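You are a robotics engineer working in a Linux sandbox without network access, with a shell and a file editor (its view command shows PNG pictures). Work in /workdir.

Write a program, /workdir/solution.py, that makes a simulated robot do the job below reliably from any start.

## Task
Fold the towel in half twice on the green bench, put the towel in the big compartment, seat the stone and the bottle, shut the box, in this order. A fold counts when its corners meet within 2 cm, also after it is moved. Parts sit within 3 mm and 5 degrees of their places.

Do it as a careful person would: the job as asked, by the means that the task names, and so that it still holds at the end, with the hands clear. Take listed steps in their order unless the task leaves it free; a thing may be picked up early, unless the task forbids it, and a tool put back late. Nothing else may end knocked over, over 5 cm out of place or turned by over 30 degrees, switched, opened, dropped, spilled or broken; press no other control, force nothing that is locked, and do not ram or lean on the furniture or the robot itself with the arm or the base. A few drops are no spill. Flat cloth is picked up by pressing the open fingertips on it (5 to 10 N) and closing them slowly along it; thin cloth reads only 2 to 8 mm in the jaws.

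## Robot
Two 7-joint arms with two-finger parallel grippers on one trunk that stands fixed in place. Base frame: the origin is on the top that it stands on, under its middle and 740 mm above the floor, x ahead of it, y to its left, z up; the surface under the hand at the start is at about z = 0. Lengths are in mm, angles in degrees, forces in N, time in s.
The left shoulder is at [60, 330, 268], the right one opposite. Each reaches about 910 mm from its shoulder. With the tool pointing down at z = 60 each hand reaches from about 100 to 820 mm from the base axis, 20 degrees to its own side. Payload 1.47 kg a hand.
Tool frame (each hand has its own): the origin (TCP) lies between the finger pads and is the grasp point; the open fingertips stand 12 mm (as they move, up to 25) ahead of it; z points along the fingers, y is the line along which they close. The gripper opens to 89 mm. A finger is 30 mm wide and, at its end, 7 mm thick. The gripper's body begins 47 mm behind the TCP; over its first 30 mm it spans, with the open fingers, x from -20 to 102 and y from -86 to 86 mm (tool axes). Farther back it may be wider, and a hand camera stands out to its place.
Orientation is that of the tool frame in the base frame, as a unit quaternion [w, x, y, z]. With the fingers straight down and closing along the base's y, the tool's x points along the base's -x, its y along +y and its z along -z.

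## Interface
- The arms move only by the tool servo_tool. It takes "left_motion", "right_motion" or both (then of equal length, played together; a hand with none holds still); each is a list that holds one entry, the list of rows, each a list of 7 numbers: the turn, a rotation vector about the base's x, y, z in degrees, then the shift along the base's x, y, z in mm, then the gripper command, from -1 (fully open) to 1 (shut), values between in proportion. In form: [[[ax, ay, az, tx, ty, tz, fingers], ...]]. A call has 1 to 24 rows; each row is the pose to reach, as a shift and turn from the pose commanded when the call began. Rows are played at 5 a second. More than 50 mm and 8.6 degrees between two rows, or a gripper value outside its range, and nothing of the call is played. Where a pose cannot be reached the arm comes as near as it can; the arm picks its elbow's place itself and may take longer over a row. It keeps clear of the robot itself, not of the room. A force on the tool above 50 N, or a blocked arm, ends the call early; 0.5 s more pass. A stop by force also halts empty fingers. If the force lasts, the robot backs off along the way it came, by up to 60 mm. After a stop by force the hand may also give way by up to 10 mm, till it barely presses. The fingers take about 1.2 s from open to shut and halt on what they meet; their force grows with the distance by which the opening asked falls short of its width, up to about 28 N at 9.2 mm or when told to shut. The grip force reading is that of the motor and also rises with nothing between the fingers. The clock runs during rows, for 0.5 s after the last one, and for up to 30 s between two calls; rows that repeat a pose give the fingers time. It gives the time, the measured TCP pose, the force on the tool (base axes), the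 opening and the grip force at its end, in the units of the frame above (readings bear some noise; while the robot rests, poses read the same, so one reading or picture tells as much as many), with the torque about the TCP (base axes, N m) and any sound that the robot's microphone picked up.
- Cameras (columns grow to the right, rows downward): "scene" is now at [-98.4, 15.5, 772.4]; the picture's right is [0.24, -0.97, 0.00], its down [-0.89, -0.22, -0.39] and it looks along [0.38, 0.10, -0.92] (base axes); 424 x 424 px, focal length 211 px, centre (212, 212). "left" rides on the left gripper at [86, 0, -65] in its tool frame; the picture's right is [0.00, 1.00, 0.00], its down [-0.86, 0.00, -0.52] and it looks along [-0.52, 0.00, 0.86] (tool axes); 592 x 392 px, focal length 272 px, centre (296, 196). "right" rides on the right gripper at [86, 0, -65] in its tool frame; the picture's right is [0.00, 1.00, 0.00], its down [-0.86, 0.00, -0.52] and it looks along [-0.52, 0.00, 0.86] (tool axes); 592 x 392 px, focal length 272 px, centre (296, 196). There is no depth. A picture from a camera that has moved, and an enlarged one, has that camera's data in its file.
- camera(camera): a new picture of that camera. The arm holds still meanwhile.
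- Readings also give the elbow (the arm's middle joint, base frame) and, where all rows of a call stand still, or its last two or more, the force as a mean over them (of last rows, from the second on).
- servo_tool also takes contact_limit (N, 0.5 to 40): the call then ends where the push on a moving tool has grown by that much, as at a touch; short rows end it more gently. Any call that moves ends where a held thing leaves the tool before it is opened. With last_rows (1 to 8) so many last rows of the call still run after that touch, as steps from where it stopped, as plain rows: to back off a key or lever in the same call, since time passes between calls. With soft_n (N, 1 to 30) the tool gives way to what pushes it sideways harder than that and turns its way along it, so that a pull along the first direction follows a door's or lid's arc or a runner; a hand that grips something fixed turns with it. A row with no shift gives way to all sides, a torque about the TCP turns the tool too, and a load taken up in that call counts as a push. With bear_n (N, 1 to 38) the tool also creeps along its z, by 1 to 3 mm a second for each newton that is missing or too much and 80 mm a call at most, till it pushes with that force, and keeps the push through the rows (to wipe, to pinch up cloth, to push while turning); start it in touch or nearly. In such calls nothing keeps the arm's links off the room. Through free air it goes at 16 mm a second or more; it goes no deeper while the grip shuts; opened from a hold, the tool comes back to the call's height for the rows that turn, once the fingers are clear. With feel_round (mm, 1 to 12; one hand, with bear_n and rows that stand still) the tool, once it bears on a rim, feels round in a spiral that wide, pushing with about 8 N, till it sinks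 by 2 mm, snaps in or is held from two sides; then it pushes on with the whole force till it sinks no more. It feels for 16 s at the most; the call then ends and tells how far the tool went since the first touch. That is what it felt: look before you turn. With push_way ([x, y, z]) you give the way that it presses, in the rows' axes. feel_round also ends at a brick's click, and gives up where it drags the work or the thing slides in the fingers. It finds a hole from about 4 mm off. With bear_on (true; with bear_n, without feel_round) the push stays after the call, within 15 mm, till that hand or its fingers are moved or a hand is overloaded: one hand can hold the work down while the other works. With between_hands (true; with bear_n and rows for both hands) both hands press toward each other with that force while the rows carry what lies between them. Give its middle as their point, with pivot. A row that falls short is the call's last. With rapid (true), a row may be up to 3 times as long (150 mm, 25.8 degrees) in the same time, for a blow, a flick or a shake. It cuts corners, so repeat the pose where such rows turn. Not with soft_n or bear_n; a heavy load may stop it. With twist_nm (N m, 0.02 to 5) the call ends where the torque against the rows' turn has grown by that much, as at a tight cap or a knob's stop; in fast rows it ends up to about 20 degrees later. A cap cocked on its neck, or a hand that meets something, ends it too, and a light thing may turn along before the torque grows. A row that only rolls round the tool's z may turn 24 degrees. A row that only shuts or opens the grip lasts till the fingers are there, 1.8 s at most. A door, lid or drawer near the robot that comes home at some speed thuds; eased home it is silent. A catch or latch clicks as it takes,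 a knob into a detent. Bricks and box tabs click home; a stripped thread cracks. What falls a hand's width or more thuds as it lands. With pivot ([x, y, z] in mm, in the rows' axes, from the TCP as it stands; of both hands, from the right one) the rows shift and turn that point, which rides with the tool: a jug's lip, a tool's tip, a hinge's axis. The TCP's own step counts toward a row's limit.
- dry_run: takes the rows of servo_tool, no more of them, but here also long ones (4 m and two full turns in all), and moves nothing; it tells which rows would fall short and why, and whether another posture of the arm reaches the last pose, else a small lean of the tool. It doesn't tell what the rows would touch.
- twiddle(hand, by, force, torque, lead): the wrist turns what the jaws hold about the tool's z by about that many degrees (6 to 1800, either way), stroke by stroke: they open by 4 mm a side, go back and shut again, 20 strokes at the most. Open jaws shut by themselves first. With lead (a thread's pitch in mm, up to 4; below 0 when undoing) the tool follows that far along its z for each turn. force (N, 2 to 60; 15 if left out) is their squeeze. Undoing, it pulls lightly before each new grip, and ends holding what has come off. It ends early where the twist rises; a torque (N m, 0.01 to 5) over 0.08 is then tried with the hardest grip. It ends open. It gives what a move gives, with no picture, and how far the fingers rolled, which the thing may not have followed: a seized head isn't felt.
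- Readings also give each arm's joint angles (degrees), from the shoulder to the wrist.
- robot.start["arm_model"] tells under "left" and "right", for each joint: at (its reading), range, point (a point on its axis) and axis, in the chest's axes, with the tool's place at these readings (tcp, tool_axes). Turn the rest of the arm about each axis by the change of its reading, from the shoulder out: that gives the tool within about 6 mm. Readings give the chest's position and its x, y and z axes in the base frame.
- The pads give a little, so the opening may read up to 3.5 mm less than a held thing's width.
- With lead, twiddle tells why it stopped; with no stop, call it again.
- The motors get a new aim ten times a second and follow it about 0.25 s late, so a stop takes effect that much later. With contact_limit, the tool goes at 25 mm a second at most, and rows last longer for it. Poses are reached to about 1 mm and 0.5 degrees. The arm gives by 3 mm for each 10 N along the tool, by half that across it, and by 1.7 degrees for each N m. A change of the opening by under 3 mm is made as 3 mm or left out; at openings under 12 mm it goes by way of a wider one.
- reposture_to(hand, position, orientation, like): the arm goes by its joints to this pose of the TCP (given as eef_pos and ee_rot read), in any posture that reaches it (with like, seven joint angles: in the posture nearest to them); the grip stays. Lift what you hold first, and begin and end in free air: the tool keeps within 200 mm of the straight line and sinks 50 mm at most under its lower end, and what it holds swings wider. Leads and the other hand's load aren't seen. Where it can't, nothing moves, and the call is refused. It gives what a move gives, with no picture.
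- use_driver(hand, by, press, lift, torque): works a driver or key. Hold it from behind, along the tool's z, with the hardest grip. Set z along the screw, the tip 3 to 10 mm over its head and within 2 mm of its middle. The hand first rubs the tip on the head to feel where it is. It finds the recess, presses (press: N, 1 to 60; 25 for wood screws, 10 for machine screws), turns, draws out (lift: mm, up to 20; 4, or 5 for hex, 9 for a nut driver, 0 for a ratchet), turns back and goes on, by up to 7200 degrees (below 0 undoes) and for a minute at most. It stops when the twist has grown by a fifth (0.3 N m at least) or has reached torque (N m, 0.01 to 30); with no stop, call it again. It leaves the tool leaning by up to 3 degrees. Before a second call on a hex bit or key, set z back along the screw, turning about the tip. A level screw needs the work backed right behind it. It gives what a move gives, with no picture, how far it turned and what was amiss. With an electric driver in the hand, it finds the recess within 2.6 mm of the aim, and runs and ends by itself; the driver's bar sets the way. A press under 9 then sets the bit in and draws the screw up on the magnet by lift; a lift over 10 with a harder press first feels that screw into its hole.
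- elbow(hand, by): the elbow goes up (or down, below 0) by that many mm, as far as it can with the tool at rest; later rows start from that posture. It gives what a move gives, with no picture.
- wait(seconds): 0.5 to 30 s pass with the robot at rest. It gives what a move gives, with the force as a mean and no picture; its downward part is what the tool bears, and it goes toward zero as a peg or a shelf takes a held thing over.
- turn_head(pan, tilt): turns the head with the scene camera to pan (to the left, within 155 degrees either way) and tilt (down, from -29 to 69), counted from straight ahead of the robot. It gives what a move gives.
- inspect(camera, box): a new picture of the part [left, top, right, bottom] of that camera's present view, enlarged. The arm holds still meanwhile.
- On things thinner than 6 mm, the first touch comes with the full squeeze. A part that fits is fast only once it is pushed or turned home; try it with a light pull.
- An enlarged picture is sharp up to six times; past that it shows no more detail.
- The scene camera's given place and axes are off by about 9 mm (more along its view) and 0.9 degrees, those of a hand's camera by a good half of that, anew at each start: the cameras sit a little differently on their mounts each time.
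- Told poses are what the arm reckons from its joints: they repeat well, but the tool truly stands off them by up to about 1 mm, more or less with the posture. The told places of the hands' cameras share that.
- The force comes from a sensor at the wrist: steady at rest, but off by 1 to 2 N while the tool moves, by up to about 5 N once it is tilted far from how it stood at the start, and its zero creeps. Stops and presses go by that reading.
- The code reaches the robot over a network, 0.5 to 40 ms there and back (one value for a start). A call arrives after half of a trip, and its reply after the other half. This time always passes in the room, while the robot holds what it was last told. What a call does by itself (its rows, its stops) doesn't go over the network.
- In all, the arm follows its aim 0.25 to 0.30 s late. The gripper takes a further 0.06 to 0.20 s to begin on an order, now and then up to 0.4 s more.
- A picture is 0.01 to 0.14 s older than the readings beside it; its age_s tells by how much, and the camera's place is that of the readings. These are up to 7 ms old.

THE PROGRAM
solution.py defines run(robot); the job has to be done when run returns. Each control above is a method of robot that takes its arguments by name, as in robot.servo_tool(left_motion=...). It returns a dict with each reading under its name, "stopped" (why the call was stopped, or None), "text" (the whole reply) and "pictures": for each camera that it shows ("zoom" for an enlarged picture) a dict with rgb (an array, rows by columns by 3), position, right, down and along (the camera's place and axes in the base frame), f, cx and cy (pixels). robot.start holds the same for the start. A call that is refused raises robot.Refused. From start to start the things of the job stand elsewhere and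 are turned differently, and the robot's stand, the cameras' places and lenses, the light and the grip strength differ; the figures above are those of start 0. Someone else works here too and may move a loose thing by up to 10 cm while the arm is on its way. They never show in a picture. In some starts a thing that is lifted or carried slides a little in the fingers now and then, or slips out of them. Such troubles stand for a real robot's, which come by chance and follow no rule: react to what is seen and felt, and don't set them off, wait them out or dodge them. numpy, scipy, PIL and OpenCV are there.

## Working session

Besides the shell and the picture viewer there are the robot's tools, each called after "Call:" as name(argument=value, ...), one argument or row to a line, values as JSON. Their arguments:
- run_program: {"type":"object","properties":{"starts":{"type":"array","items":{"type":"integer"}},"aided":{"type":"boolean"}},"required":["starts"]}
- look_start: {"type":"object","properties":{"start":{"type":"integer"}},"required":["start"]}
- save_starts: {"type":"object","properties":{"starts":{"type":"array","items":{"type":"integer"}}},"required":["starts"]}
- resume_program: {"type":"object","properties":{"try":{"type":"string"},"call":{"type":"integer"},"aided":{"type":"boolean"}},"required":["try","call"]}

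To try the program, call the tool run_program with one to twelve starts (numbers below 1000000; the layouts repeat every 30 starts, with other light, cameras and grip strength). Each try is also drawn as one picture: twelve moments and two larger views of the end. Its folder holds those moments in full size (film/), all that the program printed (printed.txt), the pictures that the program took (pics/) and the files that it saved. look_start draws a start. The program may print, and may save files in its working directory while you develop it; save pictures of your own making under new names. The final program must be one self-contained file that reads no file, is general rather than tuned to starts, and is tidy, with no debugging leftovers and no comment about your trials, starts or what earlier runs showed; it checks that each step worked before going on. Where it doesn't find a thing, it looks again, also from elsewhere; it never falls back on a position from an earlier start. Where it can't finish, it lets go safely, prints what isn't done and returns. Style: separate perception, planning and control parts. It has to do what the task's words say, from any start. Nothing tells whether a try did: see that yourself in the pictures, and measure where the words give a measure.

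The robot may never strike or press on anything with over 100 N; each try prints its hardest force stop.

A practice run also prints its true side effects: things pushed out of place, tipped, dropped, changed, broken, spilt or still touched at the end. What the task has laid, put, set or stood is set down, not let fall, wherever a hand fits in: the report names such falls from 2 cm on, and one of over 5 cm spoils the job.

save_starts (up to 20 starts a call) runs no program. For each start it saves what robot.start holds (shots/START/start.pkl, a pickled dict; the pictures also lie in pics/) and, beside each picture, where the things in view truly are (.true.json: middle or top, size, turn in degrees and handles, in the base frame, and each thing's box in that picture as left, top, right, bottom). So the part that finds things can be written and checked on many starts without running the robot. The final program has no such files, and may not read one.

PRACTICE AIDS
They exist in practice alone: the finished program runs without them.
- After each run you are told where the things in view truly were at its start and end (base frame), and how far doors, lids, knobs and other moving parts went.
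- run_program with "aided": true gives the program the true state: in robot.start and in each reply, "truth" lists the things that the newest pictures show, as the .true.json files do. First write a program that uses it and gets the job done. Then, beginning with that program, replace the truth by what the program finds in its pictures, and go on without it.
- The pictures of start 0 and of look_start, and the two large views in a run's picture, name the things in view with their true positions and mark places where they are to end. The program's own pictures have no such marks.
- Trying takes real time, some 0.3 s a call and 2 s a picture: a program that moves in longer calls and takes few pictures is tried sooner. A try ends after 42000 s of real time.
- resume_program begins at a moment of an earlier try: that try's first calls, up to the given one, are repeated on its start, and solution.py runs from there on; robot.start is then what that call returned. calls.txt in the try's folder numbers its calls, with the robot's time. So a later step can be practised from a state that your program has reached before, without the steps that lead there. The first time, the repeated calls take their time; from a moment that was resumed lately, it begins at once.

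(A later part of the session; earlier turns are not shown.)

Call:
run_program(
  starts=[0,1,2,3,4,5,6,7,8,10,12,15],
  aided=true,
)

```text
start 0: the program ran to its end; ended at 355 s after 237 calls; force stops 0; side effects: none; picture: runs/181_start0/film.png
truly, at the start (base frame, mm): towel middle [200.0, 112.0, 16.0], its own corners [[180.0, 106.0, 1.0], [164.0, 37.0, 12.0], [151.0, 84.0, 24.0], [236.0, 231.0, 1.0]], 26% lying open; green bench top [274.0, 112.0, 0.0], turned -90.0 degrees; big compartment top [255.0, -162.0, 6.0], turned -37.0 degrees; cleaning kit box middle [273.0, -138.0, 31.0], turned -37.0 degrees; oilstone middle [38.0, 120.0, 13.0], turned 157.0 degrees; dropper bottle middle [71.0, 542.0, 23.0], turned 163.0 degrees; kit box lid middle [284.0, 424.0, 20.0], turned -29.0 degrees
truly, at the end (base frame, mm): towel middle [245.0, -180.0, 22.0], its own corners [[164.0, -198.0, 7.0], [166.0, -180.0, 8.0], [274.0, -247.0, 7.0], [294.0, -200.0, 7.0]], 21% lying open; green bench top [274.0, 112.0, 0.0], turned -90.0 degrees; big compartment top [255.0, -162.0, 6.0], turned -37.0 degrees; cleaning kit box middle [273.0, -138.0, 31.0], turned -37.0 degrees; oilstone middle [502.0, 574.0, 13.0], turned -24.0 degrees; kit box lid middle [284.0, 424.0, 20.0], turned -29.0 degrees
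!a posture was refused: it |halve|11|flip|18|stow|130|14|min

start 1: the program ran to its end; ended at 430 s after 246 calls; force stops 0; side effects: none; picture: runs/181_start1/film.png
truly, at the start (base frame, mm): towel middle [238.0, -217.0, 16.0], its own corners [[220.0, -220.0, 1.0], [170.0, -253.0, 15.0], [188.0, -258.0, 22.0], [314.0, -128.0, 1.0]], 28% lying open; green bench top [283.0, -219.0, 0.0], turned -91.0 degrees; cleaning kit box middle [173.0, -586.0, 31.0], turned -38.0 degrees; oilstone middle [55.0, -127.0, 13.0], turned 38.0 degrees; kit box lid middle [391.0, 21.0, 20.0], turned 170.0 degrees
truly, at the end (base frame, mm): towel middle [334.0, 44.0, 13.0], its own corners [[280.0, 102.0, 3.0], [368.0, -64.0, 7.0], [334.0, -50.0, 1.0], [278.0, 95.0, 1.0]], 26% lying open; green bench top [283.0, -219.0, 0.0], turned -91.0 degrees; big compartment top [154.0, -611.0, 6.0], turned -38.0 degrees; cleaning kit box middle [173.0, -586.0, 31.0], turned -38.0 degrees; oilstone middle [55.0, -127.0, 13.0], turned 38.0 degrees; dropper bottle middle [93.0, -24.0, 23.0], turned -137.0 degrees; kit box lid middle [477.0, -592.0, 20.0], turned -175.0 degrees
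!stopped in row 3 (left han|!stopped in row 1 (left han|!stopped (left hand): arm w|!corner of T was not caught|spread|188|20|min

start 2: the program ran to its end; ended at 463 s after 309 calls; force stops 0; side effects: none; picture: runs/181_start2/film.png
truly, at the start (base frame, mm): towel middle [263.0, -210.0, 16.0], its own corners [[285.0, -199.0, 1.0], [306.0, -176.0, 23.0], [284.0, -136.0, 14.0], [218.0, -295.0, 1.0]], 28% lying open; green bench top [126.0, -187.0, 0.0], turned 89.0 degrees; big compartment top [328.0, 191.0, 6.0], turned 164.0 degrees; cleaning kit box middle [320.0, 162.0, 31.0], turned 164.0 degrees; oilstone middle [425.0, -170.0, 13.0], turned -143.0 degrees; dropper bottle middle [346.0, -352.0, 23.0], turned -98.0 degrees; kit box lid middle [41.0, -532.0, 20.0], turned 89.0 degrees
truly, at the end (base frame, mm): towel middle [333.0, 210.0, 12.0], its own corners [[436.0, 234.0, 7.0], [422.0, 252.0, 7.0], [421.0, 250.0, 9.0], [407.0, 267.0, 38.0]], 27% lying open; green bench top [126.0, -187.0, 0.0], turned 89.0 degrees; big compartment top [328.0, 191.0, 6.0], turned 164.0 degrees; cleaning kit box middle [320.0, 162.0, 31.0], turned 164.0 degrees; dropper bottle middle [367.0, -504.0, 23.0], turned 36.0 degrees; kit box lid middle [41.0, -532.0, 20.0], turned 89.0 degrees
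shift|halve|7|flip|139|!T is not in fingers|stow|54|18|min

start 3: the program ran to its end; ended at 448 s after 297 calls; force stops 0; side effects: none; picture: runs/181_start3/film.png
truly, at the start (base frame, mm): towel middle [317.0, -187.0, 16.0], its own corners [[339.0, -185.0, 1.0], [356.0, -121.0, 7.0], [337.0, -122.0, 7.0], [261.0, -284.0, 1.0]], 29% lying open; green bench top [196.0, -212.0, 0.0], turned 95.0 degrees; big compartment top [252.0, 51.0, 6.0], turned -15.0 degrees; cleaning kit box middle [260.0, 81.0, 31.0], turned -15.0 degrees; oilstone middle [355.0, -324.0, 13.0], turned -89.0 degrees; dropper bottle middle [453.0, -502.0, 23.0], turned -139.0 degrees; kit box lid middle [170.0, -620.0, 20.0], turned -135.0 degrees
truly, at the end (base frame, mm): towel middle [243.0, 100.0, 25.0], its own corners [[337.0, 102.0, 7.0], [310.0, 148.0, 20.0], [285.0, 78.0, 7.0], [243.0, 149.0, 21.0]], 25% lying open; green bench top [196.0, -212.0, 0.0], turned 95.0 degrees; big compartment top [252.0, 51.0, 6.0], turned -15.0 degrees; cleaning kit box middle [260.0, 81.0, 31.0], turned -15.0 degrees; kit box lid middle [170.0, -620.0, 20.0], turned -135.0 degrees
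shift|halve|6|shift|flip|26|stow|106|16|min

start 4: the program ran to its end; ended at 410 s after 264 calls; force stops 0; side effects: none; picture: runs/181_start4/film.png
truly, at the start (base frame, mm): towel middle [258.0, -100.0, 17.0], its own corners [[274.0, -101.0, 1.0], [311.0, -44.0, 6.0], [302.0, -35.0, 6.0], [199.0, -192.0, 1.0]], 26% lying open; green bench top [172.0, -148.0, 0.0], turned 93.0 degrees; big compartment top [274.0, 177.0, 6.0], turned -132.0 degrees; cleaning kit box middle [297.0, 156.0, 31.0], turned -132.0 degrees; oilstone middle [435.0, -209.0, 13.0], turned 27.0 degrees; dropper bottle middle [230.0, -328.0, 23.0], turned -27.0 degrees; kit box lid middle [255.0, -597.0, 20.0], turned 80.0 degrees
truly, at the end (base frame, mm): towel middle [222.0, 192.0, 30.0], its own corners [[247.0, 276.0, 18.0], [239.0, 278.0, 20.0], [130.0, 137.0, 1.0], [165.0, 221.0, 1.0]], 29% lying open; green bench top [172.0, -148.0, 0.0], turned 93.0 degrees; big compartment top [274.0, 177.0, 6.0], turned -132.0 degrees; cleaning kit box middle [297.0, 156.0, 31.0], turned -132.0 degrees; oilstone middle [-31.0, -590.0, 13.0], turned -18.0 degrees; dropper bottle middle [8.0, -692.0, 23.0], turned -72.0 degrees; kit box lid middle [255.0, -597.0, 20.0], turned 80.0 degrees
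!hem of T stands across fin|halve|6|flip|21|stow|182|16|min

start 5: the program ran to its end; ended at 396 s after 257 calls; force stops 0; side effects: none; picture: runs/181_start5/film.png
truly, at the start (base frame, mm): towel middle [252.0, 42.0, 18.0], its own corners [[270.0, 50.0, 1.0], [282.0, 113.0, 26.0], [289.0, 98.0, 42.0], [212.0, -70.0, 1.0]], 26% lying open; green bench top [150.0, 38.0, 0.0], turned 96.0 degrees; big compartment top [295.0, 355.0, 6.0], turned -2.0 degrees; cleaning kit box middle [296.0, 386.0, 31.0], turned -2.0 degrees; oilstone middle [411.0, -6.0, 13.0], turned 30.0 degrees; dropper bottle middle [412.0, -352.0, 23.0], turned 126.0 degrees; kit box lid middle [335.0, -181.0, 20.0], turned 96.0 degrees
truly, at the end (base frame, mm): towel middle [275.0, 350.0, 11.0], its own corners [[213.0, 275.0, 8.0], [209.0, 277.0, 7.0], [209.0, 272.0, 9.0], [199.0, 285.0, 25.0]], 25% lying open; green bench top [150.0, 38.0, 0.0], turned 96.0 degrees; big compartment top [295.0, 355.0, 6.0], turned -2.0 degrees; cleaning kit box middle [296.0, 386.0, 31.0], turned -2.0 degrees; oilstone middle [-82.0, 538.0, 13.0], turned -15.0 degrees; dropper bottle middle [412.0, -352.0, 23.0], turned 126.0 degrees; kit box lid middle [284.0, -384.0, 20.0], turned 6.0 degrees
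halve|11|flip|31|stow|24|16|min

start 6: the program ran to its end; ended at 419 s after 289 calls; force stops 0; side effects: none; picture: runs/181_start6/film.png
truly, at the start (base frame, mm): towel middle [362.0, -228.0, 15.0], its own corners [[379.0, -208.0, 1.0], [401.0, -161.0, 12.0], [402.0, -211.0, 26.0], [313.0, -344.0, 1.0]], 28% lying open; green bench top [199.0, -209.0, 0.0], turned 96.0 degrees; big compartment top [193.0, 124.0, 6.0], turned -162.0 degrees; cleaning kit box middle [203.0, 95.0, 31.0], turned -162.0 degrees; oilstone middle [477.0, -340.0, 13.0], turned -31.0 degrees; dropper bottle middle [473.0, -469.0, 23.0], turned -20.0 degrees; kit box lid middle [307.0, -517.0, 20.0], turned 172.0 degrees
truly, at the end (base frame, mm): towel middle [185.0, 143.0, 12.0], its own corners [[202.0, 224.0, 41.0], [223.0, 225.0, 13.0], [246.0, 238.0, 7.0], [209.0, 228.0, 33.0]], 27% lying open; green bench top [199.0, -209.0, 0.0], turned 96.0 degrees; big compartment top [193.0, 124.0, 6.0], turned -162.0 degrees; cleaning kit box middle [203.0, 95.0, 31.0], turned -162.0 degrees; oilstone middle [56.0, -646.0, 13.0], turned 149.0 degrees; dropper bottle middle [495.0, -637.0, 23.0], turned -110.0 degrees; kit box lid middle [300.0, -615.0, 20.0], turned -83.0 degrees
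halve|14|flip|20|stow|57|16|min

start 7: the program ran to its end; ended at 375 s after 242 calls; force stops 0; side effects: none; picture: runs/181_start7/film.png
truly, at the start (base frame, mm): towel middle [245.0, 151.0, 14.0], its own corners [[224.0, 144.0, 1.0], [199.0, 108.0, 24.0], [198.0, 90.0, 19.0], [312.0, 257.0, 1.0]], 29% lying open; green bench top [304.0, 104.0, 0.0], turned -94.0 degrees; big compartment top [284.0, -271.0, 6.0], turned -39.0 degrees; cleaning kit box middle [303.0, -247.0, 31.0], turned -39.0 degrees; oilstone middle [70.0, 151.0, 13.0], turned 37.0 degrees; kit box lid middle [407.0, 464.0, 20.0], turned -141.0 degrees
truly, at the end (base frame, mm): towel middle [270.0, -280.0, 11.0], its own corners [[162.0, -282.0, 7.0], [180.0, -289.0, 18.0], [174.0, -303.0, 20.0], [164.0, -283.0, 14.0]], 27% lying open; green bench top [304.0, 104.0, 0.0], turned -94.0 degrees; big compartment top [284.0, -271.0, 6.0], turned -39.0 degrees; cleaning kit box middle [303.0, -247.0, 31.0], turned -39.0 degrees; oilstone middle [70.0, 151.0, 13.0], turned 37.0 degrees; dropper bottle middle [163.0, 443.0, 23.0], turned 67.0 degrees; kit box lid middle [514.0, 551.0, 20.0], turned -96.0 degrees
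halve|6|flip|26|stow|27|16|min

start 8: the program ran to its end; ended at 413 s after 277 calls; force stops 0; side effects: none; picture: runs/181_start8/film.png
truly, at the start (base frame, mm): towel middle [220.0, -145.0, 15.0], its own corners [[241.0, -145.0, 1.0], [281.0, -96.0, 4.0], [270.0, -136.0, 23.0], [138.0, -231.0, 1.0]], 28% lying open; green bench top [175.0, -183.0, 0.0], turned 95.0 degrees; big compartment top [188.0, 89.0, 6.0], turned 7.0 degrees; cleaning kit box middle [184.0, 120.0, 31.0], turned 7.0 degrees; oilstone middle [387.0, -29.0, 13.0], turned -171.0 degrees; dropper bottle middle [503.0, -595.0, 23.0], turned -45.0 degrees; kit box lid middle [301.0, -436.0, 20.0], turned 86.0 degrees
truly, at the end (base frame, mm): towel middle [186.0, 74.0, 10.0], its own corners [[112.0, 11.0, 10.0], [121.0, -11.0, 7.0], [124.0, -9.0, 9.0], [131.0, -10.0, 14.0]], 27% lying open; green bench top [175.0, -183.0, 0.0], turned 95.0 degrees; big compartment top [187.0, 91.0, 6.0], turned 7.0 degrees; cleaning kit box middle [184.0, 122.0, 31.0], turned 7.0 degrees; oilstone middle [95.0, -651.0, 13.0], turned -126.0 degrees; kit box lid middle [306.0, -610.0, 20.0], turned 101.0 degrees
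!a posture was refused: it |shift|halve|5|flip|8|stow|29|17|min

start 10: the program ran to its end; ended at 372 s after 254 calls; force stops 0; side effects: none; picture: runs/181_start10/film.png
truly, at the start (base frame, mm): towel middle [313.0, -142.0, 18.0], its own corners [[331.0, -134.0, 1.0], [345.0, -89.0, 25.0], [344.0, -82.0, 29.0], [264.0, -241.0, 1.0]], 26% lying open; green bench top [162.0, -165.0, 0.0], turned 87.0 degrees; big compartment top [221.0, 153.0, 6.0], turned -110.0 degrees; cleaning kit box middle [250.0, 142.0, 31.0], turned -110.0 degrees; oilstone middle [295.0, -299.0, 13.0], turned -113.0 degrees; dropper bottle middle [298.0, -406.0, 23.0], turned -178.0 degrees; kit box lid middle [95.0, -567.0, 20.0], turned -38.0 degrees
truly, at the end (base frame, mm): towel middle [215.0, 167.0, 11.0], its own corners [[205.0, 259.0, 33.0], [159.0, 233.0, 8.0], [173.0, 263.0, 7.0], [165.0, 259.0, 18.0]], 27% lying open; green bench top [162.0, -165.0, 0.0], turned 87.0 degrees; big compartment top [222.0, 153.0, 6.0], turned -110.0 degrees; cleaning kit box middle [251.0, 142.0, 31.0], turned -110.0 degrees; oilstone middle [358.0, -603.0, 13.0], turned -113.0 degrees; dropper bottle middle [254.0, -666.0, 23.0], turned -178.0 degrees; kit box lid middle [95.0, -567.0, 20.0], turned -38.0 degrees
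halve|4|flip|24|stow|58|15|min

start 12: the program ran to its end; ended at 396 s after 263 calls; force stops 0; side effects: none; picture: runs/181_start12/film.png
truly, at the start (base frame, mm): towel middle [312.0, -173.0, 17.0], its own corners [[333.0, -167.0, 1.0], [371.0, -119.0, 12.0], [370.0, -162.0, 26.0], [246.0, -274.0, 1.0]], 27% lying open; green bench top [161.0, -174.0, 0.0], turned 87.0 degrees; big compartment top [312.0, 158.0, 6.0], turned -18.0 degrees; cleaning kit box middle [322.0, 188.0, 31.0], turned -18.0 degrees; oilstone middle [182.0, -347.0, 13.0], turned 22.0 degrees; dropper bottle middle [434.0, -297.0, 23.0], turned -116.0 degrees; kit box lid middle [151.0, -562.0, 20.0], turned -164.0 degrees
truly, at the end (base frame, mm): towel middle [289.0, 108.0, 31.0], its own corners [[356.0, 45.0, 8.0], [353.0, 55.0, 10.0], [282.0, 10.0, 1.0], [169.0, 59.0, 10.0]], 31% lying open; green bench top [161.0, -174.0, 0.0], turned 87.0 degrees; big compartment top [312.0, 158.0, 6.0], turned -18.0 degrees; cleaning kit box middle [322.0, 188.0, 31.0], turned -18.0 degrees; dropper bottle middle [-74.0, -575.0, 23.0], turned -153.0 degrees; kit box lid middle [151.0, -562.0, 20.0], turned -164.0 degrees; blue plug middle [477.0, 771.0, 7.0], turned 177.0 degrees
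shift|halve|5|flip|23|stow|188|15|min

start 15: the program ran to its end; ended at 371 s after 252 calls; force stops 0; side effects: none; picture: runs/181_start15/film.png
truly, at the start (base frame, mm): towel middle [230.0, -130.0, 16.0], its own corners [[249.0, -126.0, 1.0], [281.0, -99.0, 27.0], [282.0, -97.0, 27.0], [157.0, -223.0, 1.0]], 26% lying open; green bench top [156.0, -174.0, 0.0], turned 96.0 degrees; big compartment top [244.0, 143.0, 6.0], turned 128.0 degrees; cleaning kit box middle [220.0, 124.0, 31.0], turned 128.0 degrees; oilstone middle [446.0, -339.0, 13.0], turned -32.0 degrees; dropper bottle middle [192.0, -363.0, 23.0], turned 122.0 degrees; kit box lid middle [327.0, -545.0, 20.0], turned 85.0 degrees
truly, at the end (base frame, mm): towel middle [256.0, 157.0, 11.0], its own corners [[345.0, 137.0, 23.0], [357.0, 151.0, 29.0], [357.0, 149.0, 30.0], [349.0, 156.0, 30.0]], 26% lying open; green bench top [156.0, -174.0, 0.0], turned 96.0 degrees; big compartment top [244.0, 143.0, 6.0], turned 128.0 degrees; cleaning kit box middle [220.0, 124.0, 31.0], turned 128.0 degrees; oilstone middle [61.0, -606.0, 13.0], turned 14.0 degrees; dropper bottle middle [192.0, -363.0, 23.0], turned 122.0 degrees; kit box lid middle [327.0, -545.0, 20.0], turned 85.0 degrees
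shift|halve|5|flip|15|stow|21|15|min
```

```bash
cd /workdir && cat > dev/fl.py <<'EOF'
import sys,glob,re
pat=sys.argv[1]
for d in sorted(sum([glob.glob(f'/workdir/runs/{r}_start*' if '_' not in r else f'/workdir/runs/{r}') for r in sys.argv[3:]],[]),key=lambda d:(d.split('_')[0],int(d.split('start')[1]))):
    on=False; out=[]
    for l in open(d+'/log.txt'):
        if 'COURSE' in l: on=sys.argv[2] in l.split('(Jaw')[0]
        if on and re.search(pat,l): out.append(re.sub(r'^\[.*?\] |TOWEL |np.float64|top \d+ |(?<=\]\]) \d+(?= \d+$)','',l.strip()))
    print(d.split('/')[-1].replace('start',''),' | '.join(out)[:330])
EOF
python3 dev/fl.py "bitten|released|wiped" flip 181; python3 dev/sv.py $(for s in 0 2 3 4 5 7 10 12; do ls runs/181_start$s | grep '^s[0-9]' | tail -$((s==2?2:1)) | head -1 | sed "s/s\([0-9]*\).pkl/181_start$s@\1/"; done) > /dev/null
```

```text
181_0 bitten [(6.4, 20.8)] | released [[-8,-1,1],[-2,7,16],[7,9,4],[-2,2,2]] 18 | wiped [[-16,-1,1],[-8,6,11],[-1,9,4],[-9,2,2]] 18
181_1 
181_2 bitten [(3.2, 22.8)] | released [[-114,45,12],[1,4,1],[-3,2,2],[22,15,1]] 140 | wiped [[-137,47,10],[-23,4,1],[-28,1,2],[-3,12,1]] 139
181_3 bitten [(5.1, 2.6)] | released [[-26,1,9],[-1,0,1],[-3,2,3],[-1,2,14]] 27 | wiped [[-31,1,7],[-5,0,1],[-8,2,3],[-5,1,4]] 26
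181_4 bitten [(5.9, 16.6)] | released [[6,7,9],[0,4,1],[-3,1,2],[17,6,5]] 21 | wiped [[-10,7,8],[-20,3,1],[-22,0,2],[-2,5,5]] 21
181_5 bitten [(2.9, 23.1)] | released [[-10,-4,2],[0,-7,1],[2,-10,4],[20,-8,1]] 30 | wiped [[-34,-7,2],[-24,-10,1],[-20,-6,2],[-4,-11,1]] 31
181_6 bitten [(3.2, 27.9)] | released [[6,10,2],[3,12,16],[-10,0,1],[-3,11,2]] 23 | wiped [[-3,10,2],[-3,11,6],[-19,0,1],[-12,10,2]] 20
181_7 bitten [(7.2, 10.1)] | released [[-6,1,1],[7,14,8],[14,22,3],[-1,3,4]] 29 | wiped [[-18,1,1],[-7,11,8],[0,19,2],[-14,3,4]] 26
181_8 bitten [(4.8, 24.1)] | released [[-7,3,11],[0,0,1],[-2,3,3],[0,1,8]] 12 | wiped [[-12,1,7],[-6,0,1],[-8,3,3],[-5,0,6]] 8
181_10 bitten [(5.1, 28.0)] | released [[7,4,13],[0,2,1],[-4,0,2],[17,7,12]] 24 | wiped [[-15,4,13],[-22,2,1],[-25,0,2],[-4,7,12]] 24
181_12 bitten [(5.6, 20.5)] | released [[-6,0,1],[2,-7,9],[15,-12,6],[-2,-2,2]] 25 | wiped [[-21,-1,1],[-11,-7,11],[-1,-11,5],[-17,-2,2]] 23
181_15 bitten [(6.8, 4.5)] | released [[-36,9,7],[-1,1,1],[-3,2,3],[5,4,9]] 42 | wiped [[-8,12,13],[-9,4,1],[-11,5,3],[-3,7,2]] 15
```

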